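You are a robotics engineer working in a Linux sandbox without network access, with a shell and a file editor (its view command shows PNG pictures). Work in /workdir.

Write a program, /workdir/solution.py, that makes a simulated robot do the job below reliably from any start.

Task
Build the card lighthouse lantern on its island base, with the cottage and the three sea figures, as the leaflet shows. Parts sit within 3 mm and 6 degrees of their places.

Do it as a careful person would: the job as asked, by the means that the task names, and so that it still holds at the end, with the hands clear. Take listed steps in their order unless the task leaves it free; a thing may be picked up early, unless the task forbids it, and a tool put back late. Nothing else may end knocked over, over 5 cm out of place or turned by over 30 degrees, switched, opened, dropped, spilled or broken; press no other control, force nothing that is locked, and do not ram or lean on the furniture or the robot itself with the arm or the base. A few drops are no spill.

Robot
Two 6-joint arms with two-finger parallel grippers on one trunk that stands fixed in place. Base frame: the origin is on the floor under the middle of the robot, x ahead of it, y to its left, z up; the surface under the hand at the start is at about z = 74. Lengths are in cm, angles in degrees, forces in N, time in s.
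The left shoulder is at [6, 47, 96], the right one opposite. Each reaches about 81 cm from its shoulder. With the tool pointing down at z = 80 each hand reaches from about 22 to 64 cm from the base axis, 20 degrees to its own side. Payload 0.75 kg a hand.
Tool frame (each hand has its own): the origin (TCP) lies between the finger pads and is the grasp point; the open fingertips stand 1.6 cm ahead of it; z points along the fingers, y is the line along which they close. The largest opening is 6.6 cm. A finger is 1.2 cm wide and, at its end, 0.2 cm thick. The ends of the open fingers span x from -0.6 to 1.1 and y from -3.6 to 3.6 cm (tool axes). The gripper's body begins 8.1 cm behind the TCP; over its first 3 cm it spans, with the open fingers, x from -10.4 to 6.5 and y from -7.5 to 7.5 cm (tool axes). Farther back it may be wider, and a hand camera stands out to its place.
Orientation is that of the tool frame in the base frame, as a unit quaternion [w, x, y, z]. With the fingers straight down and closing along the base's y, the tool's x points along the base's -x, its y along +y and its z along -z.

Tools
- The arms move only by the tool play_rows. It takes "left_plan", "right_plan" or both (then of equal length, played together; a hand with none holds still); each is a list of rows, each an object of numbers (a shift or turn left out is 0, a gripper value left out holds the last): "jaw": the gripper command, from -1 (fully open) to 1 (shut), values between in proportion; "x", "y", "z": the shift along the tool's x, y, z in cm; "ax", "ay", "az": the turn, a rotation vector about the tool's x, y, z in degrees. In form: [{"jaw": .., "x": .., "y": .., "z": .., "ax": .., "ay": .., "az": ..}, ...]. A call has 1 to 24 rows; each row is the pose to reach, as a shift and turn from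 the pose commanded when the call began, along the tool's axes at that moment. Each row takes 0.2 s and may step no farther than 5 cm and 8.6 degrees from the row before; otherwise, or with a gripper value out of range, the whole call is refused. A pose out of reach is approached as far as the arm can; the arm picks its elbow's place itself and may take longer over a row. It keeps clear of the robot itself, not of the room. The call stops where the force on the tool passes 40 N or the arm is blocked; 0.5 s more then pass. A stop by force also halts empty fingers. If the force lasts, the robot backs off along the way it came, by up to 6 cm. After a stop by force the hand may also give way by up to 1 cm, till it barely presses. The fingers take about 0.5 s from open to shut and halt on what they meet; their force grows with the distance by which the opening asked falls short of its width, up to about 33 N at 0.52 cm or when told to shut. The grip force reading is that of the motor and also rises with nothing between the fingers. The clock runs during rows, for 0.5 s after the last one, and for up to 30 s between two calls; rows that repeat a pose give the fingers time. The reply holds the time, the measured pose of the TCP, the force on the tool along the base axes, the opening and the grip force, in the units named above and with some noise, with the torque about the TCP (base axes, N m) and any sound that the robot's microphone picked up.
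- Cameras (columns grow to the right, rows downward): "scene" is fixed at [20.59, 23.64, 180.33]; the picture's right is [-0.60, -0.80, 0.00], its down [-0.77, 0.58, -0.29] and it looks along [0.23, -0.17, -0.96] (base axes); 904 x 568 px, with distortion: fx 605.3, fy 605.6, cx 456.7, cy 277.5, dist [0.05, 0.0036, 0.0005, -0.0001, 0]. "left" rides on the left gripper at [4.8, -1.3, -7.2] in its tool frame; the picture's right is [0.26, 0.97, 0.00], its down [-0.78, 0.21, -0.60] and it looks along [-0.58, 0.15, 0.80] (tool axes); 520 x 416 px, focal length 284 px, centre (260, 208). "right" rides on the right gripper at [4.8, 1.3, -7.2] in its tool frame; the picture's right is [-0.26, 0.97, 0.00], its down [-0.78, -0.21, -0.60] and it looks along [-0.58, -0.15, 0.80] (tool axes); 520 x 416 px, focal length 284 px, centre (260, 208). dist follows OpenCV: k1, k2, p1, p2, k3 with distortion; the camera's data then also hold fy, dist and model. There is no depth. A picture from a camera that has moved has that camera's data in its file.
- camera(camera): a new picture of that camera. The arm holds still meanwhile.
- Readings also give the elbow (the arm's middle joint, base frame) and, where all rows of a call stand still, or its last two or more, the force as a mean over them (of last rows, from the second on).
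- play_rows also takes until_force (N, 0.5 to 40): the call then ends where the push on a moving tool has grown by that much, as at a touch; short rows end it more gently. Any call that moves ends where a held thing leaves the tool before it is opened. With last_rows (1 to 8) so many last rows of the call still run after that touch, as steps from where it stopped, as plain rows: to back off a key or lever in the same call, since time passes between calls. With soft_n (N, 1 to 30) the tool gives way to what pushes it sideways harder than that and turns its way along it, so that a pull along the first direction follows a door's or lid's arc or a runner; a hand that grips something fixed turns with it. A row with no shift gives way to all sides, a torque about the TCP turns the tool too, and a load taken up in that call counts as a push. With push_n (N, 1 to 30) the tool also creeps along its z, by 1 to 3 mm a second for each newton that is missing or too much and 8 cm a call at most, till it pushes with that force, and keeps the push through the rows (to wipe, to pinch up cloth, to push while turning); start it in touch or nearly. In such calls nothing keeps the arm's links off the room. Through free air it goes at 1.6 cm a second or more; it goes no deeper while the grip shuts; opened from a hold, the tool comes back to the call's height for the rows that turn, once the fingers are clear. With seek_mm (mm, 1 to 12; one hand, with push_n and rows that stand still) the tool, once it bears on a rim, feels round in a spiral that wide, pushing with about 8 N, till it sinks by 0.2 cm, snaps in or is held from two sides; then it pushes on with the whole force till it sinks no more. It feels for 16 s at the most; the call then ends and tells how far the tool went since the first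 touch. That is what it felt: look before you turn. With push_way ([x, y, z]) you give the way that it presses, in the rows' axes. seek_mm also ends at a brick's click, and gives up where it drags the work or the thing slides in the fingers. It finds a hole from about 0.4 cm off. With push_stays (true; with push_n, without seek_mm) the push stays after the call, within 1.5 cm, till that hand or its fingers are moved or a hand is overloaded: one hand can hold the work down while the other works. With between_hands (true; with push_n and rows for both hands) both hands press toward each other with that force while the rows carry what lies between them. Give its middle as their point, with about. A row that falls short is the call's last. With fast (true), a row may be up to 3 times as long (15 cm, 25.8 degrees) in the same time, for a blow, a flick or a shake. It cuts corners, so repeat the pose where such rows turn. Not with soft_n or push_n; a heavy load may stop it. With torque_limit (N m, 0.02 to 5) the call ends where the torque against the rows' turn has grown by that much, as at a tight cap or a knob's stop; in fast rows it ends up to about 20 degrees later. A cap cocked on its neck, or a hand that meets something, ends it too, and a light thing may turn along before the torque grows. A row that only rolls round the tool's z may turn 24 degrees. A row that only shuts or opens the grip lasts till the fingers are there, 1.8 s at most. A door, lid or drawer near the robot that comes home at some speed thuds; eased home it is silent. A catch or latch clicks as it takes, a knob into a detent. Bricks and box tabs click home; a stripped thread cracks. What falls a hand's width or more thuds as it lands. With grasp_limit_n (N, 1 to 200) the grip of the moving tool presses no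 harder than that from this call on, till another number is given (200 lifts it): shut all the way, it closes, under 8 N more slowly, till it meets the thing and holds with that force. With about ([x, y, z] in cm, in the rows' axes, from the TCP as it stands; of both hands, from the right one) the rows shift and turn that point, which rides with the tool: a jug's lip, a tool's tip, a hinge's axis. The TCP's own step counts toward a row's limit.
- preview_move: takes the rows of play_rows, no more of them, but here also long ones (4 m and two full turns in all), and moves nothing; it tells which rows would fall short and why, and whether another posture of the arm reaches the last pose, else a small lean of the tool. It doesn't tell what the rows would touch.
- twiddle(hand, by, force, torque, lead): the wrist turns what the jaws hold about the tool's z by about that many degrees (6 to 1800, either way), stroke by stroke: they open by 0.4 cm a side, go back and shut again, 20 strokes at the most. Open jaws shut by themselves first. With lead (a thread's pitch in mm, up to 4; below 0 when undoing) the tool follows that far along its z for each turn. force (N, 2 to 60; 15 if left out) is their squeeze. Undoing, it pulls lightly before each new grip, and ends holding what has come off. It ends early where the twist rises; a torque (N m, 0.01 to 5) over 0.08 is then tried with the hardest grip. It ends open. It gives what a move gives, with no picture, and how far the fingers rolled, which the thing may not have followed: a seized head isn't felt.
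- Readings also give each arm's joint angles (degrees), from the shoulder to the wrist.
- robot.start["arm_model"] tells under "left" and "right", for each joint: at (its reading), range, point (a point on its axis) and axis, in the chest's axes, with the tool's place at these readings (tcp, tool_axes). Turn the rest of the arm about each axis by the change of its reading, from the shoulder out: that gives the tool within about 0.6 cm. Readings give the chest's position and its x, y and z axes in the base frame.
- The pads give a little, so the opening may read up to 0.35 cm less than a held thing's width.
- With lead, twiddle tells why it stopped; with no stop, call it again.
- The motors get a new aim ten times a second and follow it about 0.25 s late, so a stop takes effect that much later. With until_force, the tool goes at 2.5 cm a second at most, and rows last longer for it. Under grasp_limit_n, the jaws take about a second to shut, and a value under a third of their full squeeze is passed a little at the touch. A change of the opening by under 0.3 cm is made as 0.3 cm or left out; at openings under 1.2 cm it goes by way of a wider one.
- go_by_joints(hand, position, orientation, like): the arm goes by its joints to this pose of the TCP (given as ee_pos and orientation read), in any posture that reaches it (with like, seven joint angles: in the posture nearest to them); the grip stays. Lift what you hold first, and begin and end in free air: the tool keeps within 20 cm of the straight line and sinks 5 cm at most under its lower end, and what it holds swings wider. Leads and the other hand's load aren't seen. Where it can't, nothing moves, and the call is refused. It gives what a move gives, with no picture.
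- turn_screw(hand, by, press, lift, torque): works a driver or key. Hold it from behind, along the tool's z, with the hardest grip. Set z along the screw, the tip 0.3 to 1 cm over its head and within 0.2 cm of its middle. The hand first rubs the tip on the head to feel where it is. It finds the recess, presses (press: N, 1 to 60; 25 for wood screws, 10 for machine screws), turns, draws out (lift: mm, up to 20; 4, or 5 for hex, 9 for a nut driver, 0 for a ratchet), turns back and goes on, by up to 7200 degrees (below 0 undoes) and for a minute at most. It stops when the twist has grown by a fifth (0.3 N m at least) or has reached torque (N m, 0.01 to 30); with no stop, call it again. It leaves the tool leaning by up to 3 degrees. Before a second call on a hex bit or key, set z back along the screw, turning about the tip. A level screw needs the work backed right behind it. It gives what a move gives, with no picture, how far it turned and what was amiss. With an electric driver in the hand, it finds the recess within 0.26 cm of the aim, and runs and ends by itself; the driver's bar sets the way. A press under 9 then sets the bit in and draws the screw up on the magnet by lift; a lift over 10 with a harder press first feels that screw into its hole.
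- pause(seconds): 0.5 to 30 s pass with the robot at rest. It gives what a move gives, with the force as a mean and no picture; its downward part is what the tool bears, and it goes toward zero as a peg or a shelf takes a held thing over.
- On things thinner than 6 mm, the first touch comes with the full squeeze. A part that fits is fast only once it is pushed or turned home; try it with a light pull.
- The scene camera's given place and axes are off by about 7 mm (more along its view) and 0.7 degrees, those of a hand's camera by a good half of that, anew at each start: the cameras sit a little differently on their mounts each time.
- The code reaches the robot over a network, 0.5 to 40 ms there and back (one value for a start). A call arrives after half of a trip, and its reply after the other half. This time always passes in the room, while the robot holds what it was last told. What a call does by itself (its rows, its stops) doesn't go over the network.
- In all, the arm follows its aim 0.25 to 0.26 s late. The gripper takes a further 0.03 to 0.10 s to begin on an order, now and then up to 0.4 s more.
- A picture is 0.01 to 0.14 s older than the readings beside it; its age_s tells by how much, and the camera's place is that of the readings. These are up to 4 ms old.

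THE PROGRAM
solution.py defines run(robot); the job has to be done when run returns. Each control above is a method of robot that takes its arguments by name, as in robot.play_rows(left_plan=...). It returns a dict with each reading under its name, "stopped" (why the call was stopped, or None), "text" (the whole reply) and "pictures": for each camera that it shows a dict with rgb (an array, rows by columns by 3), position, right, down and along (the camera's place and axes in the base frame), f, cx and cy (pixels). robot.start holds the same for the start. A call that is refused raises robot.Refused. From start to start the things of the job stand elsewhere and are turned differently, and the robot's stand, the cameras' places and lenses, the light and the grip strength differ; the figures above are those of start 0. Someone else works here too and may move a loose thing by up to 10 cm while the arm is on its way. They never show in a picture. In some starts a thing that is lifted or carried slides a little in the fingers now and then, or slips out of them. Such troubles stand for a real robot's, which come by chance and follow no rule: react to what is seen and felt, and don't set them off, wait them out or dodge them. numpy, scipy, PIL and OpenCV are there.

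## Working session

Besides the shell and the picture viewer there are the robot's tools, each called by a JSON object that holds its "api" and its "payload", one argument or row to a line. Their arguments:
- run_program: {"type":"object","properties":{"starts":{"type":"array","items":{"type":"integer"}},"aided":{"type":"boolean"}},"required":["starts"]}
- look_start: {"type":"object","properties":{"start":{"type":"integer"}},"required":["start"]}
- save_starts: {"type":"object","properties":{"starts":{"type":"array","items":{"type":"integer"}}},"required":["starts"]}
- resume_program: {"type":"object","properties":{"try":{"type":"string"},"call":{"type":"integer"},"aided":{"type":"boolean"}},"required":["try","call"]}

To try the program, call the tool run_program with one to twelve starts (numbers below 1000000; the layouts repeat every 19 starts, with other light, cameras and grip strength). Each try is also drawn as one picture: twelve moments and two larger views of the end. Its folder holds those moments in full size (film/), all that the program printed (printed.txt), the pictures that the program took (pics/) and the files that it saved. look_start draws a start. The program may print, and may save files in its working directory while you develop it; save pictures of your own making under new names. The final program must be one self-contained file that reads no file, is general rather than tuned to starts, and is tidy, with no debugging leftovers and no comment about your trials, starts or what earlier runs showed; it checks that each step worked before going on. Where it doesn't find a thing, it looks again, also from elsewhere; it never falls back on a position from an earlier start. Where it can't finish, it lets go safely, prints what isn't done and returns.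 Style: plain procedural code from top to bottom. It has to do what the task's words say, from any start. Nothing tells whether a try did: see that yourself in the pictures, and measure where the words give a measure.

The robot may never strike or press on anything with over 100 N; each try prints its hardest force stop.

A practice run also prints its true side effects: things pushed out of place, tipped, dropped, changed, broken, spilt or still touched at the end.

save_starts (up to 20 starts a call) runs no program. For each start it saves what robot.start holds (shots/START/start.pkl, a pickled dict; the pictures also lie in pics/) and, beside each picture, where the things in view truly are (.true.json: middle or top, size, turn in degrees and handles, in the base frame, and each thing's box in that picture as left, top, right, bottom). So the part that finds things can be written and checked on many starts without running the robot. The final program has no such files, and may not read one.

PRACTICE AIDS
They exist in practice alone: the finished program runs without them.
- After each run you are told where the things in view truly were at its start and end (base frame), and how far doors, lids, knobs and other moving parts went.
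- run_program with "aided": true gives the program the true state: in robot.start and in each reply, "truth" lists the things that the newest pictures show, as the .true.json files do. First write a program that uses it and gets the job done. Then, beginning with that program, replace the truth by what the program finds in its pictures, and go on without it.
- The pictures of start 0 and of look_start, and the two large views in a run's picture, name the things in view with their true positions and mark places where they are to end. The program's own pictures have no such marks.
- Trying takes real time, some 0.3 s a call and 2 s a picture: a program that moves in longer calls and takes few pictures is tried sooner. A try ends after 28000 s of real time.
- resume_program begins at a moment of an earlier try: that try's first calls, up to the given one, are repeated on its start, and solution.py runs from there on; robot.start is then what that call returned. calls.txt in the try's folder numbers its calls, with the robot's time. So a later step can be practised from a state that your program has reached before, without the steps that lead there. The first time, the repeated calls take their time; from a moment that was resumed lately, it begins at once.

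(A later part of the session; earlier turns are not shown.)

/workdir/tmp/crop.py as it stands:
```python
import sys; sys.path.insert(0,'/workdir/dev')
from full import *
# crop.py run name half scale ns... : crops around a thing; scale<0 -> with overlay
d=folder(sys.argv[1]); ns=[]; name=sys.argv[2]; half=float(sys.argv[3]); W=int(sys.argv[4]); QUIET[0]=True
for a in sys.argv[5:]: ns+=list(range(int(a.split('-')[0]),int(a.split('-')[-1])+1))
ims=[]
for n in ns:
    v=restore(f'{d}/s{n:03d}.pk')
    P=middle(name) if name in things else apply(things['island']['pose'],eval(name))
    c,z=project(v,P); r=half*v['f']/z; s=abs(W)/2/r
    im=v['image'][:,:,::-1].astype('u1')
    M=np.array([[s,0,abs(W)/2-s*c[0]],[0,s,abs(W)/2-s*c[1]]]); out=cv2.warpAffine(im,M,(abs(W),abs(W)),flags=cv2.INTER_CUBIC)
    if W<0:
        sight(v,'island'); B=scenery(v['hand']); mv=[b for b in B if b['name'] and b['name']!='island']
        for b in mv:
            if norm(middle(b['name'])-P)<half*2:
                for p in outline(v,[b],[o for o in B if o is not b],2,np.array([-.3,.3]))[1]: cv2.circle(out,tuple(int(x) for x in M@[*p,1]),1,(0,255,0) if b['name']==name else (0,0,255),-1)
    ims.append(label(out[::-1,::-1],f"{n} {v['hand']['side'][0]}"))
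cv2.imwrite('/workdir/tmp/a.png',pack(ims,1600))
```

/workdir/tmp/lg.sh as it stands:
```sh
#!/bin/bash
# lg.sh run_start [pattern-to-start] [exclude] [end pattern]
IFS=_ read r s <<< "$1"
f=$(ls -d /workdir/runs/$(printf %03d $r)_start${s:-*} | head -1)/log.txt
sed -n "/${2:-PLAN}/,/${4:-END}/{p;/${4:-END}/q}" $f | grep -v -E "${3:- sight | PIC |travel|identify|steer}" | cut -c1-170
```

```bash
cd /workdir; X=" sight | PIC |travel|identify|steer|ease|descent|vanished|outlook"; for s in 23 30 28; do echo == $s; bash tmp/lg.sh 23_$s "PLAN roof" "$X" "PLAN drum1" | cut -c1-140; done; echo; bash tmp/lg.sh 23_21 "PLAN glazing" "$X" "PLAN dome" | cut -c1-140
```

```text
== 23
229|346|610 PLAN roof 0.18 right 5.00 True [50.23 -12.04 80.11]
235|352|620 FORGET roof [32.79 -14.85 77.67] ([32.9, -7.8, 77.4], -2.0, 0)
235|352|628 TROUBLE things by the roof are not where they were
235|352|629 PLAN roof 0.18 right 5.00 True [50.23 -12.04 80.11]
245|370|642   grasp miss [0.06 0.07 -0.03 -0.03 -0.62 0.33] ([32.9, -7.8, 77.4], -2.0, 0)
246|376|649   gripped roof 1.59
249|382|657   watch 2.06 [-2.36 14.53 9.65] 1
254|387|665   seen roof [0.64 0.49 -3.65] [0.41 -1.71 0.49] ([49.9, -12.1, 87.0], 90.0, 1)
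262|393|677   seen roof [0.07 -0.31 -0.28] [-3.79 0.30 -0.42] ([49.9, -11.9, 83.6], 91.0, 5)
274|403|701 TROUBLE the roof is not seen in the hand
279|410|711 PLAN roof 0.24 right 5.00 True [50.23 -12.04 80.11]
291|429|724   grasp miss [-0.01 -0.04 -0.03 0.14 -0.23 -0.27] ([49.8, -12.0, 83.3], 92.0, 12)
292|435|731   gripped roof 1.33
295|439|738   watch 2.00 [-11.94 8.61 9.65] 3
300|444|744   seen roof [0.79 0.40 -3.86] [-1.93 -0.64 0.03] ([49.9, -12.2, 87.2], 90.0, 3)
308|450|755   seen roof [-0.03 -0.40 0.05] [-5.91 -0.37 -0.80] ([50.1, -12.0, 83.3], 91.0, 6)
312|453|760   seen roof [-0.02 0.04 0.14] [-0.09 -0.37 0.14] ([50.0, -12.2, 83.3], 90.0, 0)
313|454|762   dipped roof [0.02 0.13 -0.03]
315|454|764   in roof [0.01 0.15 -0.05] [38.20 50.19 49.61 -0.79 82.13 129.53] ([49.9, -12.3, 82.7], 90.0, 0)
320|461|775   left roof True [-0.00 0.11 -0.02] [1.13 -0.28 -0.57] ([49.9, -12.3, 82.6], 90.0, 0)
320|461|776 PLAN drum1 0.28 left 30.00 True [49.88 -0.62 76.46]
== 30
199|291|585 PLAN roof 0.35 right 30.00 True [49.04 -2.75 80.11]
209|307|595   grasp miss [0.02 0.03 0.07 0.33 -0.22 0.14] ([29.8, -9.2, 77.4], 14.0, 0)
210|313|601   gripped roof 1.35
213|320|610   watch 1.81 [-3.81 9.74 7.64] 1
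218|325|620   seen roof [0.75 0.77 -3.91] [2.76 -1.46 -0.11] ([49.9, -2.4, 87.1], -90.0, 2)
224|330|629   seen roof [-0.02 0.52 -0.13] [6.45 0.36 0.32] ([50.1, -2.4, 83.4], -91.0, 9)
232|336|644   seen roof [0.01 -0.31 -0.25] [-4.60 0.49 -0.26] ([50.0, -1.9, 83.6], -90.0, 5)
236|339|654   seen roof [0.05 -0.59 -0.14] [-6.58 0.16 -0.52] ([50.0, -1.8, 83.4], -90.0, 10)
240|342|664   seen roof [0.04 -0.64 -0.06] [-8.40 0.42 -0.14] ([49.9, -1.8, 83.3], -90.0, 10)
245|347|676   dipped roof [-0.04 -0.08 -0.67]
246|348|678     stir 0 [-0.08 -0.10 -0.56]
247|348|681   dipped roof [-0.15 -0.20 -0.53]
248|349|683     stir 0 [-0.23 -0.29 -0.51]
249|350|685     stir 1 [-0.20 -0.41 -0.49]
250|351|687     stir 2 [-0.07 -0.32 -0.46]
251|351|689     stir 3 [-0.01 0.05 -0.38]
252|352|692     stir 4 [-0.03 0.36 -0.30]
253|353|694     stir 5 [-0.24 0.12 -0.29]
254|354|697     stir 6 [-0.26 -0.19 -0.23]
255|354|699     stir 7 [-0.07 -0.32 -0.04]
257|354|702   in roof [-0.10 -0.28 -0.13] [40.49 53.73 45.99 15.88 66.47 123.40] ([50.0, -1.8, 82.8], -91.0, 4)
262|360|710   left roof True [0.04 0.34 0.01] [-0.24 -0.23 -0.14] ([50.0, -1.9, 82.6], -90.0, 0)
266|368|715   left roof True [0.03 0.33 0.02] [-0.32 -0.30 -0.19] ([50.0, -1.9, 82.6], -90.0, 0)
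270|375|719   left roof True [0.04 0.32 0.00] [-0.21 -0.33 -0.19] ([50.0, -1.9, 82.6], -90.0, 0)
270|375|719 TROUBLE the roof is not where it was put
270|375|719 PLAN roof 0.41 right 30.00 True [49.04 -2.75 80.11]
284|390|731   grasp miss [-0.09 -0.10 0.04 0.90 -0.06 0.06] ([50.0, -1.9, 82.6], -90.0, 0)
285|396|741   gripped roof 1.35
288|400|748   watch 1.79 [-3.81 9.74 7.64] 1
293|405|756   seen roof [0.77 0.51 -3.86] [2.45 -0.99 0.12] ([49.9, -2.1, 87.1], -90.0, 2)
297|408|760   seen roof [-0.00 -0.00 0.09] [0.22 -0.24 0.09] ([50.0, -2.1, 83.2], -90.0, 1)
298|409|761   dipped roof [-0.10 -0.08 -0.16]
299|410|763     stir 0 [-0.15 -0.09 -0.12]
300|411|765   dipped roof [-0.17 -0.05 -0.10]
302|411|768   in roof [-0.15 -0.06 -0.12] [37.17 48.12 60.13 30.86 53.71 110.30] ([50.1, -2.1, 82.7], -90.0, 1)
307|417|776   left roof True [0.02 0.04 0.05] [-0.89 0.33 -0.20] ([50.0, -2.1, 82.6], -90.0, 0)
307|417|776 PLAN drum1 0.04 left 10.00 True [49.13 8.67 76.46]
== 28
231|316|586 PLAN roof 0.44 right 30.00 True [55.15 -6.75 80.11]
241|331|598   grasp miss [0.05 -0.10 0.00 0.89 0.02 -0.50] ([33.6, -9.1, 77.4], 43.0, 0)
242|336|604   gripped roof 1.56
245|342|610   watch 2.13 [-2.06 14.54 9.32] 1
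250|346|617   seen roof [0.69 0.60 -3.94] [1.75 0.18 0.39] ([54.8, -7.2, 87.2], 90.0, 1)
264|356|637   seen roof [0.05 -0.03 -0.18] [-0.17 0.18 0.16] ([54.9, -7.0, 83.6], 91.0, 4)
265|358|640   dipped roof [-0.14 -0.13 -0.93]
266|359|642     stir 0 [-0.21 -0.37 -0.94]
267|360|644     stir 1 [-0.11 -0.47 -0.88]
268|360|647     stir 2 [0.05 -0.02 -0.83]
269|361|649     stir 3 [0.08 0.28 -0.77]
270|362|651     stir 4 [-0.03 0.39 -0.74]
271|362|653     stir 5 [-0.25 0.12 -0.81]
272|363|655     stir 6 [-0.09 -0.26 -0.72]
273|364|657     stir 7 [-0.01 -0.45 -0.71]
274|365|661     stir 8 [0.21 0.12 -0.64]
275|366|663     stir 9 [0.17 0.20 -0.63]
276|367|665     stir 10 [0.02 0.42 -0.59]
277|368|667   dipped roof [0.01 0.41 -0.58]
278|368|669     stir 0 [-0.08 0.06 -0.59]
279|369|671     stir 1 [-0.03 -0.07 -0.56]
280|370|673     stir 2 [0.10 0.26 -0.49]
281|370|675     stir 3 [0.09 0.32 -0.49]
282|372|679     stir 4 [0.24 0.64 0.16]
284|372|683   in roof [-0.02 0.64 -0.19] [45.40 47.98 59.91 -24.30 54.01 -123.20] ([54.8, -7.8, 82.7], 89.0, 4)
289|379|701   left roof True [-0.09 0.34 -0.06] [-1.79 0.20 -0.54] ([55.0, -7.5, 82.6], 90.0, 0)
293|388|706   left roof True [-0.08 0.35 -0.03] [-0.88 0.23 -0.54] ([55.0, -7.5, 82.6], 90.0, 0)
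297|396|711   left roof True [-0.08 0.35 -0.03] [-0.92 0.30 -0.29] ([55.0, -7.5, 82.6], 90.0, 0)
297|396|711 TROUBLE the roof is not where it was put
297|396|711 PLAN roof 0.51 right 30.00 True [55.15 -6.75 80.11]
308|408|722   grasp miss [-0.01 0.00 -0.01 0.37 -0.33 -0.08] ([55.0, -7.5, 82.6], 90.0, 0)
309|413|732   gripped roof 1.57
312|417|740   watch 2.13 [-2.06 14.54 9.32] 1
317|422|747   seen roof [0.61 0.58 -3.93] [1.69 -0.40 0.27] ([54.9, -7.3, 87.1], 90.0, 1)
323|426|756   seen roof [-0.02 0.05 -0.22] [-0.52 0.20 0.29] ([55.1, -7.2, 83.7], 91.0, 3)
324|427|760   dipped roof [-0.26 0.01 -0.97]
325|428|763     stir 0 [-0.23 -0.19 -0.94]
326|429|766     stir 1 [-0.15 -0.35 -0.94]
327|429|768     stir 2 [-0.08 -0.03 -0.89]
328|430|771     stir 3 [-0.03 0.29 -0.87]
329|431|773     stir 4 [-0.08 0.39 -0.83]
330|432|776     stir 5 [-0.27 0.12 -0.85]
331|432|778     stir 6 [-0.17 -0.27 -0.80]
332|433|781     stir 7 [-0.06 -0.49 -0.83]
333|434|783     stir 8 [0.03 -0.15 -0.80]
334|435|786     stir 9 [0.08 0.17 -0.68]
335|435|788     stir 10 [-0.03 0.33 -0.69]
336|436|791     stir 11 [-0.26 0.10 -0.75]
339|437|797   seen roof [-0.23 0.07 -0.54] [-2.06 2.18 -0.16] ([55.2, -7.2, 83.9], 91.0, 5)
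353|448|826   seen roof [0.03 0.01 -0.23] [-0.18 0.16 0.12] ([55.0, -7.1, 83.6], 91.0, 3)
354|449|830   dipped roof [-0.08 -0.08 -0.81]
355|450|833     stir 0 [-0.15 -0.19 -0.78]
356|451|836     stir 1 [-0.14 -0.25 -0.77]
357|452|838     stir 2 [0.13 -0.03 -0.07]
359|452|842   in roof [0.11 -0.03 -0.10] [45.80 49.39 57.50 -24.20 55.30 -123.69] ([54.8, -7.3, 82.7], 89.0, 1)
364|459|854   left roof True [0.00 0.23 -0.02] [-0.95 -0.32 0.30] ([55.0, -7.4, 82.6], 90.0, 0)
364|459|856 PLAN drum1 0.27 left 30.00 True [54.81 4.67 76.46]

520|860|1409 PLAN glazing 0.46 left 35.00 True [54.65 4.19 90.36]
531|874|1417   grasp miss [0.06 0.05 -0.02 -0.20 -0.30 0.05] ([61.4, 37.7, 76.0], -156.0, 0)
532|878|1419   gripped glazing 3.89
535|886|1425   watch 1.61 [-9.04 -12.18 9.50] 1
540|889|1430   seen glazing [-0.07 -0.14 -1.41] [-2.88 -2.28 -0.03] ([54.9, 4.2, 97.3], 95.0, 1)
546|894|1436   seen glazing [-0.01 0.02 -0.01] [-0.14 -0.02 0.02] ([54.7, 4.1, 95.9], 95.0, 2)
547|896|1438   dipped glazing [-0.02 0.26 -2.71]
548|896|1438     stir 0 [-0.09 0.22 -2.66]
549|897|1439   dipped glazing [-0.27 0.24 -1.96]
550|898|1439     stir 0 [-0.26 0.25 -1.94]
551|898|1440   dipped glazing [-0.31 0.32 -0.93]
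552|899|1441   dipped glazing [-0.36 0.37 -0.84]
553|900|1441     stir 0 [-0.32 0.36 -0.81]
554|901|1443   dipped glazing [-0.41 0.47 -0.48]
555|902|1446     stir 0 [-0.43 0.51 -0.71]
556|903|1451     stir 1 [-0.51 0.45 -0.70]
557|904|1455     stir 2 [-0.41 0.33 -0.61]
558|904|1458     stir 3 [-0.29 0.24 -0.61]
559|905|1462     stir 4 [-0.12 0.43 -0.62]
560|906|1467     stir 5 [-0.18 0.65 -0.61]
561|907|1472     stir 6 [-0.63 0.56 -0.67]
562|908|1478     stir 7 [-0.70 0.24 -0.62]
563|909|1482     stir 8 [-0.60 0.18 -0.56]
564|910|1487     stir 9 [-0.23 0.05 -0.36]
565|910|1490   lowered glazing [-0.22 0.07 -0.38]
566|911|1493     stir 0 [-0.23 0.09 -0.41]
567|912|1496     stir 1 [-0.29 0.09 -0.42]
568|912|1500     stir 2 [-0.09 -0.11 -0.31]
569|913|1503     stir 3 [-0.06 -0.11 -0.31]
570|914|1506     stir 4 [0.15 0.09 -0.29]
571|915|1509     stir 5 [0.13 0.32 -0.39]
572|916|1512     stir 6 [-0.14 0.36 -0.36]
573|916|1515     stir 7 [-0.23 0.17 -0.31]
574|917|1519     stir 8 [-0.10 -0.13 -0.19]
575|918|1522     stir 9 [0.14 -0.23 -0.12]
576|919|1527   lowered glazing [-0.09 -0.03 -0.20]
577|920|1530     stir 0 [-0.26 0.15 -0.20]
578|921|1533     stir 1 [-0.32 0.13 -0.16]
579|922|1537     stir 2 [-0.19 -0.01 -0.14]
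580|922|1540     stir 3 [-0.00 -0.04 -0.07]
583|925|1556   lowered glazing [-0.07 0.09 -0.65]
584|926|1560     stir 0 [-0.36 0.26 -0.62]
585|927|1563     stir 1 [-0.31 0.22 -0.57]
586|928|1566     stir 2 [-0.25 0.03 -0.52]
587|928|1569     stir 3 [-0.13 -0.00 -0.47]
588|929|1572     stir 4 [0.09 0.13 -0.47]
589|930|1576     stir 5 [0.15 0.24 -0.51]
590|931|1579     stir 6 [-0.21 0.26 -0.52]
591|931|1583     stir 7 [-0.34 0.12 -0.51]
592|932|1586     stir 8 [-0.11 -0.15 -0.35]
593|933|1589     stir 9 [0.04 -0.14 -0.36]
594|934|1593     stir 10 [0.20 0.05 -0.38]
595|934|1597     stir 11 [0.13 0.33 -0.48]
595|934|1597   in glazing [0.13 0.33 -0.48] [-40.42 39.52 57.20 -3.70 50.38 7.91] ([54.6, 3.9, 93.1], 90.0, 3)
600|941|1606   left glazing True [0.02 0.19 0.48] [-11.94 0.89 0.83] ([55.0, 4.1, 92.8], 87.0, 12)
603|945|1609   left glazing True [0.02 0.18 0.52] [-12.22 1.35 1.91] ([55.0, 4.1, 92.8], 87.0, 12)
607|951|1613   left glazing True [0.03 0.19 0.52] [-12.32 1.37 1.97] ([55.0, 4.1, 92.8], 87.0, 12)
607|951|1613 TROUBLE the glazing is not where it was put
607|951|1613 PLAN glazing 0.73 left 50.00 True [54.63 4.19 90.35]
619|966|1622   grasp miss [0.07 -0.05 -0.01 0.02 0.41 0.14] ([55.0, 4.1, 92.8], 87.0, 12)
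620|969|1635   gripped glazing 3.82
623|974|1643   watch 1.25 [-8.28 -6.73 7.33] None
623|974|1643   watch 1.25 [-6.26 -8.64 7.33] 1
628|979|1649   seen glazing [0.11 -0.12 -1.17] [-3.06 -3.15 0.30] ([54.5, 4.2, 97.0], 75.0, 2)
634|983|1654   seen glazing [-0.00 0.01 -0.02] [0.03 0.19 0.12] ([54.5, 4.2, 95.8], 75.0, 3)
635|985|1655   dipped glazing [-0.10 -0.02 -2.28]
636|986|1656   dipped glazing [-0.10 0.03 -1.76]
637|987|1657     stir 0 [-0.10 -0.04 -1.69]
638|987|1657   dipped glazing [-0.14 -0.01 -0.82]
639|988|1659   dipped glazing [-0.09 -0.02 -0.39]
640|989|1663     stir 0 [-0.38 0.03 -0.75]
641|990|1666     stir 1 [-0.24 0.06 -0.65]
642|990|1669     stir 2 [-0.17 -0.02 -0.61]
643|991|1673     stir 3 [0.03 -0.07 -0.50]
644|992|1676     stir 4 [0.45 0.36 -0.45]
645|993|1680     stir 5 [0.32 0.42 -0.29]
646|994|1684   lowered glazing [-0.03 0.04 -0.10]
648|994|1687   in glazing [-0.08 -0.01 -0.14] [-35.45 32.92 76.59 -43.00 29.39 57.90] ([54.4, 4.2, 92.6], 75.0, 3)
653|1001|1716   left glazing True [0.08 -0.03 0.10] [0.04 -0.06 0.49] ([54.3, 4.2, 92.5], 75.0, 0)
653|1001|1717 PLAN dome 0.43 left 40.00 True [54.59 4.19 93.77]
```

```bash
cd /workdir; export OMP_NUM_THREADS=1; awk -F'|' '$1>=245 && $1<=360' runs/023_start28/log.txt | grep -E "PIC|seen|steer|sight .* roof" | cut -c1-150 | head -70
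```

```text
249|346|614 PIC 65 right [1.30 1.26 1.28]
250|346|615 PIC 66 left [0.96 0.96 0.98]
250|346|616   sight right roof 0.76 90 [-0.09 0.01 0.31 -1.68 -0.37 -0.33] sd [0.20 0.09 0.17 2.14 3.55 2.14]
250|346|617   sight left roof 0.88 80 [0.06 -0.04 -0.24 0.48 -0.24 0.18] sd [0.05 0.06 0.07 0.42 0.37 0.38]
250|346|617   seen roof [0.69 0.60 -3.94] [1.75 0.18 0.39] ([54.8, -7.2, 87.2], 90.0, 1)
252|348|619    steer [0.15 -0.17 -0.32] [-0.11 0.17 0.54 -0.28 -0.44 0.30]
254|350|622    steer [-0.04 -0.10 -0.20] [-0.11 0.38 0.29 -0.23 -0.05 0.16]
256|352|625    steer [-0.03 -0.11 -0.08] [-0.13 0.36 0.40 -0.25 -0.05 0.03]
258|353|628    steer [-0.01 0.20 0.51] [-0.06 0.26 0.23 -0.26 0.05 0.16]
260|355|631    steer [-0.00 0.18 0.29] [-0.05 0.19 0.14 -0.16 0.02 0.05]
262|356|634    steer [0.00 -0.06 -0.11] [-0.07 0.23 0.14 -0.12 0.04 -0.09]
263|356|634 PIC 67 right [1.36 1.31 1.33]
264|356|636 PIC 68 left [1.01 1.00 1.03]
264|356|637   sight right roof 0.70 79 [-0.03 0.02 0.03 -0.25 -0.13 0.05] sd [0.01 0.01 0.03 0.29 0.28 0.27]
264|356|637   sight left roof 0.72 74 [0.02 -0.03 0.06 0.56 -0.30 -0.11] sd [0.03 0.04 0.04 0.28 0.26 0.24]
264|356|637   seen roof [0.05 -0.03 -0.18] [-0.17 0.18 0.16] ([54.9, -7.0, 83.6], 91.0, 4)
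283|372|680 PIC 69 right [1.20 1.16 1.18]
284|372|682 PIC 70 left [0.99 0.98 1.01]
284|372|683   sight right roof 0.20 24 [-0.06 0.08 0.05 -0.15 -0.17 0.05] sd [0.01 0.01 0.02 0.24 0.20 0.20]
284|372|683   sight left roof 0.26 26 [0.01 -0.00 -0.00 0.06 -0.04 0.00] sd [0.03 0.04 0.04 0.25 0.24 0.23]
284|372|683   sight right roof 0.79 92 [0.06 -0.02 0.53 -0.01 -3.50 -0.23] sd [0.40 0.40 0.30 6.00 6.00 6.00]
284|372|683   sight left roof 0.78 74 [0.04 0.01 -0.19 0.13 -0.52 0.10] sd [0.03 0.04 0.07 0.42 0.37 0.37]
288|379|700 PIC 71 right [1.18 1.15 1.16]
289|379|701 PIC 72 left [0.98 0.97 0.99]
289|379|701   sight right roof 0.83 104 [0.10 -0.45 0.02 2.76 -0.24 -0.92] sd [0.20 0.20 0.15 3.00 3.00 3.00]
289|379|701   sight left roof 0.79 86 [-0.02 0.04 -0.05 -1.87 0.02 0.54] sd [0.03 0.04 0.07 0.48 0.39 0.44]
293|388|706 PIC 73 left [0.98 0.97 1.00]
293|388|706   sight left roof 0.85 114 [-0.10 0.11 0.10 -1.78 -0.19 -0.17] sd [0.03 0.03 0.04 0.41 0.32 0.35]
297|396|711 PIC 74 right [1.14 1.11 1.11]
297|396|711   sight right roof 0.90 110 [-0.05 -0.02 0.07 0.15 -0.18 0.64] sd [0.03 0.03 0.04 0.32 0.29 0.29]
300|402|715 PIC 75 right [1.32 1.28 1.29]
300|402|716   sight right roof 0.83 101 [-0.00 -0.02 0.03 0.19 0.23 -0.06] sd [0.03 0.03 0.04 0.27 0.25 0.25]
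300|402|716   sight right roof 0.83 101 [-0.00 -0.01 0.03 0.16 0.17 -0.02] sd [0.02 0.02 0.03 0.26 0.22 0.23]
302|404|718    steer [0.16 -0.13 -0.22] [-0.02 0.04 0.16 -0.21 -0.12 0.18]
304|406|719    steer [-0.00 -0.02 -0.03] [-0.04 -0.05 0.31 -0.15 -0.29 0.14]
305|406|719 PIC 76 right [1.36 1.32 1.34]
305|406|720   sight right roof 0.72 92 [-0.01 0.01 -0.00 0.23 0.15 0.16] sd [0.02 0.02 0.03 0.25 0.21 0.21]
305|406|720   sight right roof 0.77 97 [-0.00 -0.00 -0.00 0.25 0.12 0.11] sd [0.01 0.02 0.03 0.24 0.18 0.19]
316|422|745 PIC 77 right [1.34 1.30 1.32]
317|422|746 PIC 78 left [0.97 0.96 0.99]
317|422|746   sight right roof 0.78 90 [-0.06 0.00 0.56 -1.78 0.53 -0.04] sd [0.20 0.09 0.17 2.14 3.55 2.14]
317|422|747   sight left roof 0.85 86 [0.03 -0.02 -0.44 0.48 -0.26 0.05] sd [0.04 0.05 0.07 0.40 0.36 0.37]
317|422|747   seen roof [0.61 0.58 -3.93] [1.69 -0.40 0.27] ([54.9, -7.3, 87.1], 90.0, 1)
319|424|750    steer [0.01 -0.13 -0.20] [-0.13 -0.05 0.58 -0.14 -0.45 0.26]
321|426|754    steer [0.01 -0.03 -0.12] [-0.08 0.16 0.30 -0.24 -0.14 0.05]
322|426|754 PIC 79 right [1.32 1.28 1.30]
323|426|756 PIC 80 left [1.01 1.01 1.04]
323|426|756   sight right roof 0.72 85 [0.02 0.01 0.08 -0.24 -0.37 0.06] sd [0.01 0.01 0.03 0.29 0.27 0.27]
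323|426|756   sight left roof 0.77 81 [0.11 -0.04 0.13 0.52 -0.50 -0.14] sd [0.03 0.04 0.04 0.27 0.25 0.24]
323|426|756   seen roof [-0.02 0.05 -0.22] [-0.52 0.20 0.29] ([55.1, -7.2, 83.7], 91.0, 3)
338|437|794 PIC 81 right [1.29 1.25 1.26]
339|437|796 PIC 82 left [1.09 1.08 1.11]
339|437|797   sight right roof 0.78 94 [0.02 0.01 0.42 1.60 -1.56 0.33] sd [0.14 0.06 0.12 1.52 2.51 1.52]
339|437|797   sight left roof 0.72 74 [0.02 -0.01 -0.10 0.54 -0.38 0.15] sd [0.03 0.04 0.06 0.38 0.35 0.36]
339|437|797   seen roof [-0.23 0.07 -0.54] [-2.06 2.18 -0.16] ([55.2, -7.2, 83.9], 91.0, 5)
341|440|800    steer [0.12 -0.24 -0.35] [-0.27 0.39 0.29 -0.16 0.04 0.21]
343|441|804    steer [-0.11 0.28 0.52] [-0.15 0.23 0.06 -0.07 0.06 0.07]
345|443|808    steer [-0.09 -0.03 -0.27] [-0.16 0.34 0.01 0.11 0.22 -0.06]
347|444|813    steer [0.06 0.00 -0.30] [-0.16 0.41 0.13 0.01 0.08 -0.04]
349|446|817    steer [-0.07 0.00 -0.24] [-0.14 0.46 0.17 0.04 0.09 -0.13]
351|448|821    steer [0.00 0.03 -0.23] [-0.16 0.53 0.18 0.11 0.06 -0.19]
352|448|822 PIC 83 right [1.23 1.19 1.21]
353|448|824 PIC 84 left [0.89 0.89 0.91]
353|448|825   sight right roof 0.68 79 [-0.04 -0.01 0.03 -0.23 0.07 -0.04] sd [0.01 0.01 0.03 0.29 0.28 0.28]
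353|448|826   sight left roof 0.68 68 [-0.00 -0.01 0.00 0.57 -0.19 -0.08] sd [0.03 0.04 0.04 0.27 0.25 0.25]
353|448|826   seen roof [0.03 0.01 -0.23] [-0.18 0.16 0.12] ([55.0, -7.1, 83.6], 91.0, 3)
358|452|839 PIC 85 right [1.22 1.19 1.21]
359|452|841 PIC 86 left [0.99 0.99 1.01]
359|452|842   sight right roof 0.71 90 [-0.01 0.05 -0.02 -0.33 -0.19 -0.54] sd [0.01 0.01 0.02 0.23 0.20 0.21]
359|452|842   sight left roof 0.84 82 [0.01 -0.02 0.07 -0.15 -0.10 -0.13] sd [0.03 0.03 0.03 0.22 0.21 0.21]
```

```bash
cd /workdir; export OMP_NUM_THREADS=1; python tmp/crop.py 23_28 roof 6.5 400 65 66 67 68 77 78 79 80 81 82 85 86
```

```text
(no output)
```

View /workdir/tmp/a.png

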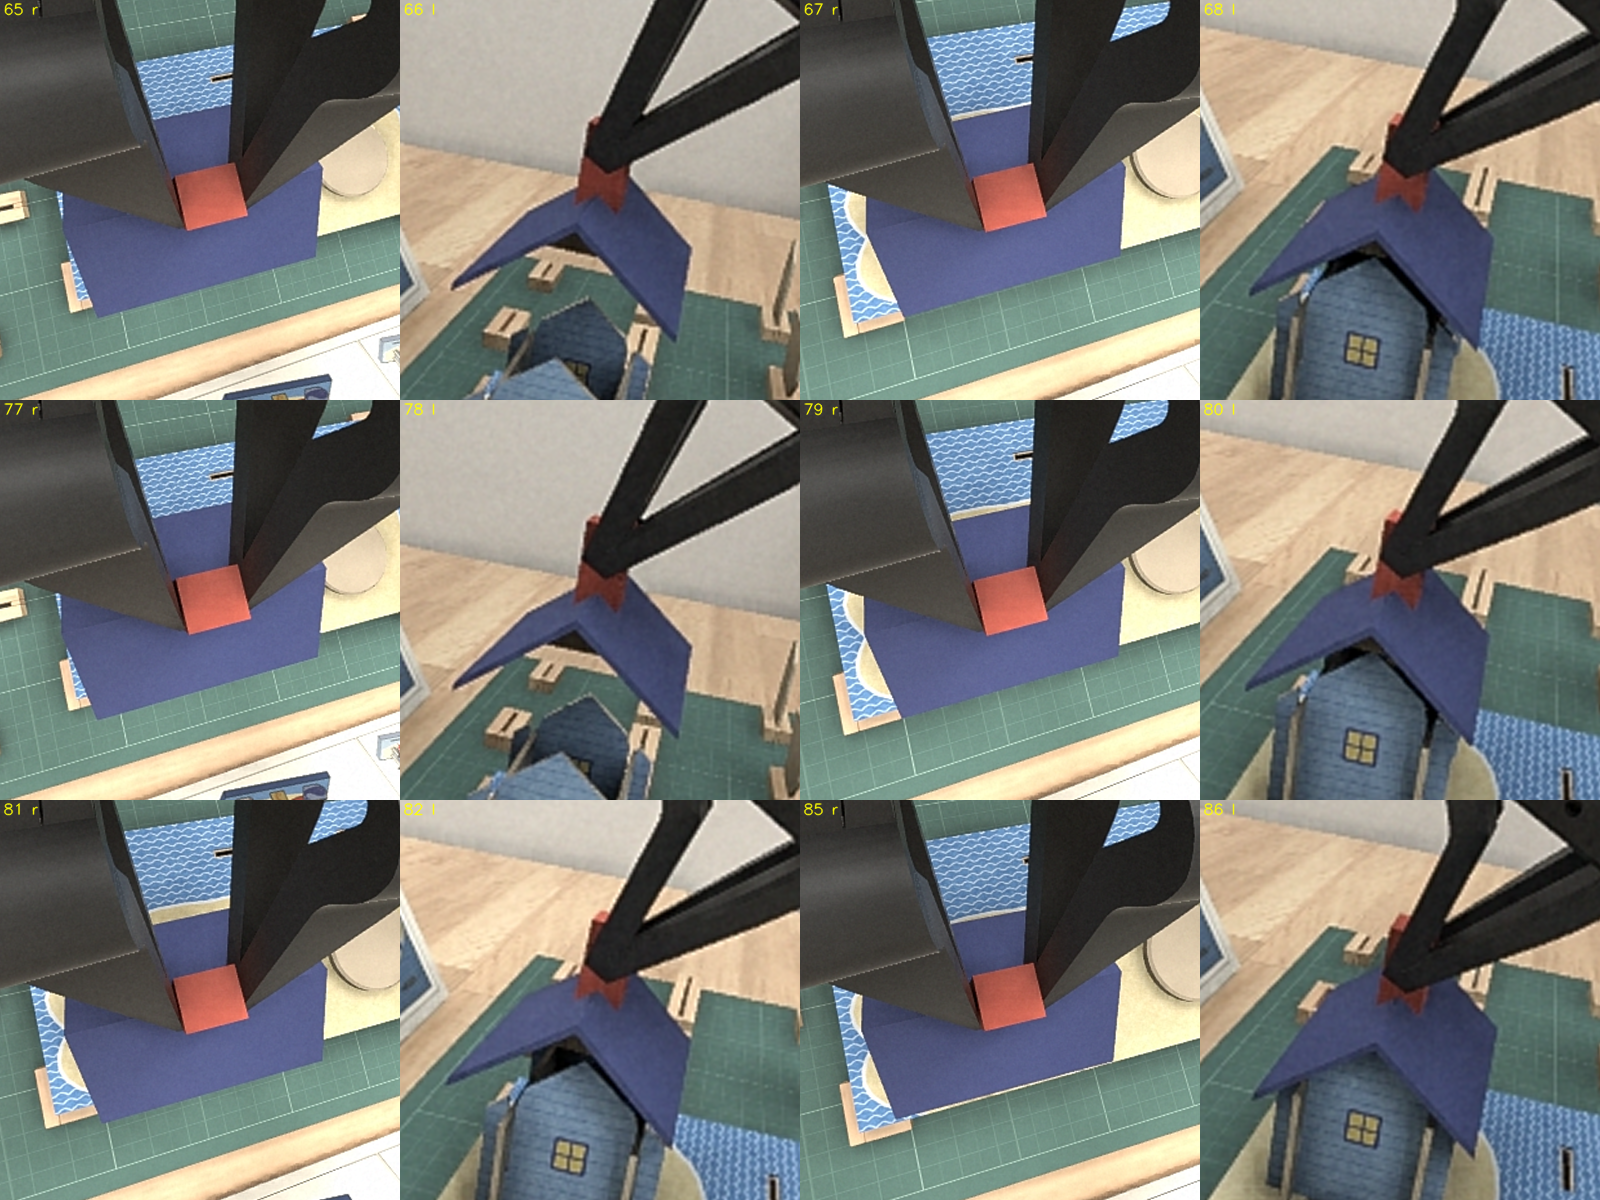

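```bash
cd /workdir; for f in runs/023_*/log.txt; do echo -n "${f:5:11} "; grep gripped $f | awk '{printf "%s:%s ", substr($3,1,5), $NF}'; echo; done; for f in runs/023_*/log.txt; do echo -n "${f:5:11} stirs: "; awk '/PLAN/{if(n)printf "%s:%d ",n,c; n=$3; c=0} /stir/{c++} END{print n":"c}' $f; done; for f in runs/023_*/log.txt; do echo -n "${f:5:11} watch: "; awk '/PLAN/{if(n)printf "%s:%s ",n,c; n=substr($3,1,5); c="NONE"} / watch /{c=$3} END{print n":"c}' $f; done
```

```text
023_start21 gable:0.10 gable:0.10 wall:0.10 wall:0.10 roof:1.34 drum1:5.58 drum2:5.21 drum3:4.78 drum4:4.43 drum5:4.04 galle:5.44 light:2.29 glazi:3.89 glazi:3.82 dome:4.43 whale:0.10 seaho:0.10 boat:0.10 
023_start23 gable:0.09 gable:0.09 wall:0.09 wall:0.09 roof:1.59 roof:1.33 drum1:5.59 drum2:5.24 drum3:4.83 drum4:4.42 drum5:4.03 galle:5.47 light:2.30 glazi:3.84 dome:4.44 whale:0.09 seaho:0.09 boat:0.09 
023_start24 gable:0.10 gable:0.10 wall:0.10 wall:0.10 roof:1.57 drum1:5.58 drum2:5.18 drum3:4.80 drum4:4.40 drum5:4.00 galle:5.50 light:2.30 glazi:3.90 dome:4.42 whale:0.10 seaho:0.10 boat:0.10 
023_start25 gable:0.10 gable:0.10 wall:0.10 wall:0.10 wall:0.10 roof:1.57 
023_start28 light:2.29 gable:0.10 gable:0.10 wall:0.10 wall:0.10 roof:1.56 roof:1.57 drum1:5.57 drum2:5.18 drum3:4.79 drum4:4.40 drum5:3.98 galle:5.47 light:2.28 glazi:3.91 dome:4.44 whale:0.10 seaho:0.10 boat:0.10 
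023_start29 gable:0.10 gable:0.10 wall:0.10 wall:0.10 roof:1.57 drum1:5.58 drum2:5.20 drum3:4.80 drum4:4.40 drum5:4.03 galle:5.45 light:2.30 glazi:3.83 dome:4.45 whale:0.10 seaho:0.10 boat:0.10 
023_start30 gable:0.08 gable:0.08 wall:0.08 wall:0.08 roof:1.35 roof:1.35 drum1:5.56 drum2:5.18 drum3:4.78 drum4:4.40 drum5:4.02 galle:5.45 light:2.27 glazi:3.89 dome:4.40 whale:0.08 seaho:0.08 boat:0.08 
023_start31 gable:0.08 gable:0.08 wall:0.08 wall:0.08 roof:1.59 drum1:5.58 drum2:5.19 drum3:4.81 drum4:4.42 drum5:4.07 galle:5.50 light:2.29 glazi:3.89 dome:4.43 whale:0.08 seaho:0.08 boat:0.08 
023_start32 gable:0.10 gable:0.10 wall:0.10 wall:0.10 roof:1.56 drum1:5.56 drum2:5.17 drum3:4.81 drum3:4.81 drum3:4.78 drum3:4.76 drum3:4.81 drum3:4.76 drum3:4.78 drum3:4.81 
023_start37 gable:0.07 gable:0.07 wall:0.07 wall:0.07 roof:1.57 drum1:5.62 drum2:5.22 drum3:4.85 drum4:4.42 drum5:4.00 galle:5.47 light:2.30 glazi:3.90 dome:4.42 whale:0.07 seaho:0.07 boat:0.07 
023_start21 stirs: gable:2 gable:2 wall:0 wall:2 roof:0 drum1:0 drum2:0 drum3:0 drum4:0 drum5:3 gallery:1 light:0 glazing:39 glazing:7 dome:0 whale:8 seahorse:4 boat:0
023_start23 stirs: gable:1 gable:9 wall:13 wall:12 roof:0 roof:0 roof:0 drum1:0 drum2:0 drum3:0 drum4:1 drum5:0 gallery:2 light:0 glazing:0 dome:0 whale:8 seahorse:2 boat:6
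023_start24 stirs: gable:2 gable:0 wall:0 wall:8 roof:3 drum1:1 drum2:1 drum3:1 drum4:1 drum5:0 gallery:1 light:1 glazing:0 dome:0 whale:13 seahorse:4 boat:3
023_start25 stirs: gable:0 gable:0 wall:2 wall:25 wall:43 roof:0 roof:0
023_start28 stirs: light:0 gable:13 gable:2 wall:0 wall:0 roof:16 roof:15 drum1:0 drum2:1 drum3:0 drum4:0 drum5:0 gallery:0 light:0 glazing:5 dome:0 whale:14 seahorse:5 boat:5
023_start29 stirs: gable:0 gable:1 wall:0 wall:1 roof:12 drum1:0 drum2:0 drum3:3 drum4:1 drum5:1 gallery:0 light:0 glazing:0 dome:0 whale:14 seahorse:4 boat:1
023_start30 stirs: gable:12 gable:7 wall:1 wall:3 roof:9 roof:1 drum1:0 drum2:1 drum3:1 drum4:0 drum5:0 gallery:0 light:0 glazing:40 dome:0 whale:6 seahorse:4 boat:5
023_start31 stirs: gable:1 gable:13 wall:0 wall:1 roof:0 drum1:1 drum2:1 drum3:0 drum4:0 drum5:0 gallery:0 light:0 glazing:29 dome:0 whale:7 seahorse:5 boat:36
023_start32 stirs: gable:0 gable:4 wall:6 wall:3 roof:0 drum1:1 drum2:1 drum3:10 drum3:1 drum3:0 drum3:4 drum3:0 drum3:0 drum3:0 drum3:0
023_start37 stirs: gable:9 gable:11 wall:1 wall:2 roof:14 drum1:4 drum2:0 drum3:3 drum4:1 drum5:0 gallery:2 light:22 glazing:10 dome:6 whale:19 seahorse:4 boat:7
023_start21 watch: gable:2.52 gable:2.81 wall:1.95 wall:2.00 roof:1.56 drum1:1.69 drum2:1.69 drum3:1.77 drum4:1.76 drum5:1.92 galle:2.14 light:2.18 glazi:1.61 glazi:1.25 dome:2.21 whale:2.34 seaho:2.87 boat:2.59
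023_start23 watch: gable:2.27 gable:2.44 wall:2.26 wall:NONE roof:NONE roof:2.06 roof:2.00 drum1:1.76 drum2:1.71 drum3:1.76 drum4:1.80 drum5:1.92 galle:2.11 light:2.63 glazi:1.30 dome:1.65 whale:2.39 seaho:2.76 boat:2.59
023_start24 watch: gable:2.51 gable:3.05 wall:2.02 wall:2.09 roof:2.11 drum1:1.87 drum2:1.73 drum3:1.76 drum4:1.80 drum5:1.88 galle:2.19 light:2.23 glazi:1.64 dome:2.07 whale:2.33 seaho:3.00 boat:2.56
023_start25 watch: gable:2.20 gable:2.41 wall:2.36 wall:NONE wall:NONE roof:2.08 roof:NONE
023_start28 watch: light:2.36 gable:2.44 gable:2.98 wall:2.01 wall:2.08 roof:2.13 roof:2.13 drum1:1.86 drum2:1.73 drum3:1.79 drum4:1.82 drum5:1.90 galle:1.73 light:2.23 glazi:1.63 dome:2.05 whale:2.37 seaho:3.07 boat:2.57
023_start29 watch: gable:2.28 gable:2.86 wall:1.97 wall:2.02 roof:2.03 drum1:1.80 drum2:1.76 drum3:1.75 drum4:1.80 drum5:2.13 galle:2.56 light:2.20 glazi:1.63 dome:2.01 whale:2.29 seaho:2.96 boat:2.54
023_start30 watch: gable:2.22 gable:2.56 wall:1.99 wall:2.09 roof:1.81 roof:1.79 drum1:1.71 drum2:1.82 drum3:1.72 drum4:1.63 drum5:1.85 galle:1.79 light:1.58 glazi:1.65 dome:1.94 whale:1.70 seaho:2.85 boat:2.53
023_start31 watch: gable:3.05 gable:NONE wall:2.41 wall:2.03 roof:NONE drum1:1.65 drum2:1.75 drum3:1.73 drum4:1.52 drum5:1.55 galle:1.37 light:2.10 glazi:1.32 dome:1.95 whale:2.74 seaho:2.84 boat:NONE
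023_start32 watch: gable:2.48 gable:2.86 wall:1.71 wall:2.11 roof:3.06 drum1:1.74 drum2:1.72 drum3:1.75 drum3:1.75 drum3:4.23 drum3:1.27 drum3:4.31 drum3:3.61 drum3:1.29 drum3:3.53
023_start37 watch: gable:2.32 gable:2.48 wall:2.14 wall:2.44 roof:2.00 drum1:1.74 drum2:2.21 drum3:1.80 drum4:2.24 drum5:2.54 galle:1.70 light:2.21 glazi:1.63 dome:1.98 whale:2.28 seaho:2.60 boat:2.76
```

```bash
cd /workdir; for s in 24 29 37 31; do bash tmp/lg.sh 23_$s "PLAN glazing" " sight | PIC |travel|identify|steer|descent|vanished|outlook|grasp|gripped|watch" "PLAN dome" | cut -c1-140 | head -24; done
```

```text
479|636|1102 PLAN glazing 0.67 left 40.00 True [54.52 4.15 90.38]
488|648|1113     ease [0.19 1.00 0.00 0.00 -1.19 0.00] [-0.03 0.02 0.17 -0.07 -0.24 0.14]
489|648|1113     ease [0.17 0.82 0.00 0.00 -0.95 0.00] [-0.06 0.14 -0.04 0.10 0.15 -0.21]
490|649|1114     ease [0.14 0.69 0.00 0.00 -0.97 0.00] [0.00 0.02 -0.05 -0.22 -0.07 0.39]
499|663|1131   seen glazing [0.12 -0.24 -1.47] [-1.61 -1.92 -0.01] ([54.7, 4.3, 97.3], -106.0, 0)
503|666|1137   seen glazing [-0.02 -0.01 -0.09] [0.08 0.21 -0.24] ([54.8, 4.2, 95.9], -106.0, 2)
504|668|1138     ease [0.00 0.73 0.00 0.00 0.00 0.00] [0.01 0.01 0.08 -0.03 -0.22 -0.02]
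504|668|1138   dipped glazing [-0.14 0.10 -2.48]
505|669|1139     ease [0.00 0.73 0.00 0.00 0.00 0.00] [-0.02 0.21 0.02 0.11 0.13 0.01]
505|669|1139   dipped glazing [-0.07 0.02 -1.38]
506|670|1141     ease [0.00 0.61 0.00 0.00 0.00 0.00] [-0.00 0.06 -0.08 -0.19 -0.10 0.01]
506|670|1141   dipped glazing [-0.05 0.09 -0.72]
507|670|1143     ease [0.00 0.63 0.00 0.00 0.00 0.00] [-0.00 0.19 0.03 0.13 0.20 0.02]
507|670|1143   dipped glazing [0.04 -0.04 0.28]
509|670|1149   in glazing [0.02 -0.06 -0.05] [-41.43 34.84 67.23 -0.88 36.89 2.42] ([54.8, 4.3, 92.5], -106.0, 1)
514|678|1180   left glazing True [-0.06 0.03 0.07] [0.07 -0.01 -0.36] ([54.8, 4.3, 92.5], -106.0, 0)
514|678|1182 PLAN dome 0.57 left 35.00 True [54.53 4.18 93.81]
467|608|1008 PLAN glazing 0.51 left 35.00 True [54.87 4.65 90.35]
474|618|1016     ease [-0.17 0.67 0.00 0.00 -0.68 0.00] [0.02 0.12 -0.09 -0.07 -0.00 -0.09]
475|619|1016     ease [-0.06 0.81 0.00 0.00 -0.76 0.00] [-0.01 0.04 0.01 -0.02 -0.04 0.07]
476|620|1017     ease [-0.05 0.73 0.00 0.00 -0.79 0.00] [0.04 0.08 -0.02 0.08 0.20 -0.09]
485|633|1033   seen glazing [0.03 -0.15 -1.81] [-1.17 -2.26 -0.40] ([54.9, 4.2, 97.7], -63.0, 0)
489|636|1039   seen glazing [-0.04 0.02 -0.12] [0.03 0.14 -0.02] ([54.8, 4.0, 95.9], -63.0, 3)
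490|638|1041     ease [0.00 0.74 0.00 0.00 0.00 0.00] [-0.02 -0.15 0.26 -0.07 -0.44 0.01]
490|638|1041   dipped glazing [-0.17 0.16 -2.60]
491|639|1042     ease [0.00 0.76 0.00 0.00 0.00 0.00] [-0.01 0.15 0.00 -0.01 0.15 0.01]
491|639|1042   dipped glazing [-0.08 0.10 -1.54]
492|640|1043     ease [0.00 0.68 0.00 0.00 0.00 0.00] [-0.00 -0.05 -0.02 -0.02 0.03 0.01]
492|640|1043   dipped glazing [-0.03 0.08 -0.83]
493|641|1044     ease [0.00 0.74 0.00 0.00 0.00 0.00] [0.01 -0.10 0.02 -0.11 -0.09 0.08]
493|641|1044   dipped glazing [0.00 0.08 -0.12]
494|641|1048     ease [0.00 0.11 0.00 0.00 0.00 0.00] [0.01 -0.08 -0.03 -0.00 -0.00 0.00]
494|641|1048   dipped glazing [-0.01 0.08 -0.11]
495|642|1055     ease [0.05 0.32 0.00 0.00 0.00 0.00] [0.01 -0.06 0.02 -0.20 -0.01 0.08]
495|642|1055   lowered glazing [0.01 0.06 -0.06]
497|642|1060   in glazing [0.06 0.08 -0.07] [-39.41 37.54 60.90 -8.02 45.78 7.67] ([54.7, 4.0, 92.4], -63.0, 0)
502|649|1091   left glazing True [-0.08 -0.01 0.10] [-0.01 -0.05 0.73] ([54.7, 4.0, 92.5], -63.0, 0)
502|649|1092 PLAN dome 0.52 left 35.00 True [54.86 4.59 93.78]
639|777|1410 PLAN glazing 0.22 left 30.00 True [49.71 4.95 90.36]
646|789|1417     ease [-0.17 1.35 0.00 0.00 -0.66 0.00] [0.05 0.03 0.15 -0.02 -0.04 -0.13]
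647|790|1417     ease [-0.00 0.87 0.00 0.00 -0.99 0.00] [-0.04 0.25 -0.03 -0.01 0.32 0.02]
648|791|1417     ease [0.05 0.65 0.00 0.00 -1.07 0.00] [-0.06 0.07 -0.04 0.02 0.03 -0.01]
657|807|1438   seen glazing [0.25 -0.02 -1.07] [-2.53 -2.74 1.05] ([49.6, 3.9, 97.0], 127.0, 1)
663|811|1445   seen glazing [-0.09 0.04 -0.05] [0.12 0.25 0.35] ([49.7, 4.0, 95.7], 128.0, 2)
667|814|1451   seen glazing [0.00 -0.00 -0.00] [-0.20 -0.19 0.33] ([49.7, 4.1, 95.7], 129.0, 2)
668|817|1452     ease [0.00 0.76 0.00 0.00 0.00 0.00] [-0.02 -0.15 0.62 -0.29 -0.69 -0.00]
668|817|1452   dipped glazing [-0.01 0.17 -2.29]
669|817|1453     ease [0.00 0.72 0.00 0.00 0.00 0.00] [-0.03 0.02 -0.03 0.10 0.21 -0.00]
669|817|1453   dipped glazing [0.07 0.09 -1.49]
670|818|1453     ease [0.00 0.70 0.00 0.00 0.00 0.00] [0.02 -0.14 -0.08 -0.00 -0.10 -0.00]
670|818|1453   dipped glazing [0.02 0.10 -0.97]
671|819|1454     stir 0 [-0.11 0.13 -1.12]
672|820|1455     ease [0.00 0.82 0.00 0.00 0.00 0.00] [-0.03 -0.40 0.03 -0.20 -0.46 -0.00]
672|820|1455   dipped glazing [-0.14 0.28 -0.49]
673|820|1458     stir 0 [-0.29 0.44 -0.79]
674|821|1461     stir 1 [-0.38 0.26 -0.75]
675|822|1465     stir 2 [-0.29 0.12 -0.63]
676|823|1468     stir 3 [-0.14 -0.03 -0.57]
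677|823|1472     stir 4 [0.13 0.23 -0.58]
678|824|1476     stir 5 [0.06 0.42 -0.59]
679|825|1480     stir 6 [-0.17 0.39 -0.55]
680|826|1485     stir 7 [-0.61 -0.08 -0.46]
503|698|1091 PLAN glazing 1.32 left 50.00 True [54.79 -5.59 90.40]
510|707|1100     ease [-0.34 0.73 0.00 0.00 -0.74 0.00] [-0.04 0.01 -0.12 0.32 -0.14 -0.48]
511|708|1100     ease [-0.25 0.79 0.00 0.00 -0.93 0.00] [-0.01 0.08 0.01 -0.11 0.01 0.20]
512|709|1101     ease [-0.26 0.62 0.00 0.00 -1.11 0.00] [0.15 0.28 -0.00 0.01 0.56 0.01]
513|710|1101     ease [-0.16 -0.26 0.00 0.00 -0.63 0.00] [-0.00 0.26 -0.08 0.39 0.01 -0.33]
514|710|1102     ease [-0.00 -0.26 0.00 0.00 0.00 0.00] [0.00 0.23 0.01 -0.12 -0.02 0.18]
524|728|1123   seen glazing [0.32 -0.34 -0.89] [-2.72 -2.74 0.11] ([54.5, -5.7, 96.8], 101.0, 1)
530|733|1132   seen glazing [-0.03 0.04 -0.02] [-0.46 0.31 0.12] ([54.7, -6.0, 95.8], 101.0, 2)
531|735|1133     ease [-0.00 0.65 0.00 0.00 0.00 0.00] [-0.06 -0.17 0.50 0.11 -0.69 -0.10]
531|735|1133   dipped glazing [-0.07 0.20 -2.46]
532|736|1134     ease [-0.00 0.65 0.00 0.00 0.00 0.00] [0.00 -0.21 -0.00 -0.09 -0.01 0.02]
532|736|1134   dipped glazing [-0.05 0.20 -1.91]
533|737|1135     stir 0 [-0.12 0.31 -1.98]
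534|737|1135     ease [-0.00 0.69 0.00 0.00 0.00 0.00] [-0.01 -0.07 0.12 -0.81 -0.29 0.98]
534|737|1135   dipped glazing [0.01 0.42 -0.93]
535|738|1136     ease [-0.00 0.37 0.00 0.00 0.00 0.00] [-0.00 -0.13 -0.09 0.30 -0.20 -0.20]
535|738|1136   dipped glazing [-0.08 0.44 -0.77]
536|739|1137     stir 0 [-0.04 0.44 -0.75]
537|740|1139     ease [-0.00 0.39 0.00 0.00 0.00 0.00] [0.01 -0.26 -0.09 0.10 -0.09 -0.10]
537|740|1139   dipped glazing [-0.10 0.46 -0.43]
538|740|1143     stir 0 [-0.15 0.55 -0.70]
539|741|1146     stir 1 [-0.57 0.18 -0.69]
540|742|1151     stir 2 [-0.53 0.16 -0.64]
541|743|1155     stir 3 [-0.30 0.16 -0.62]
```

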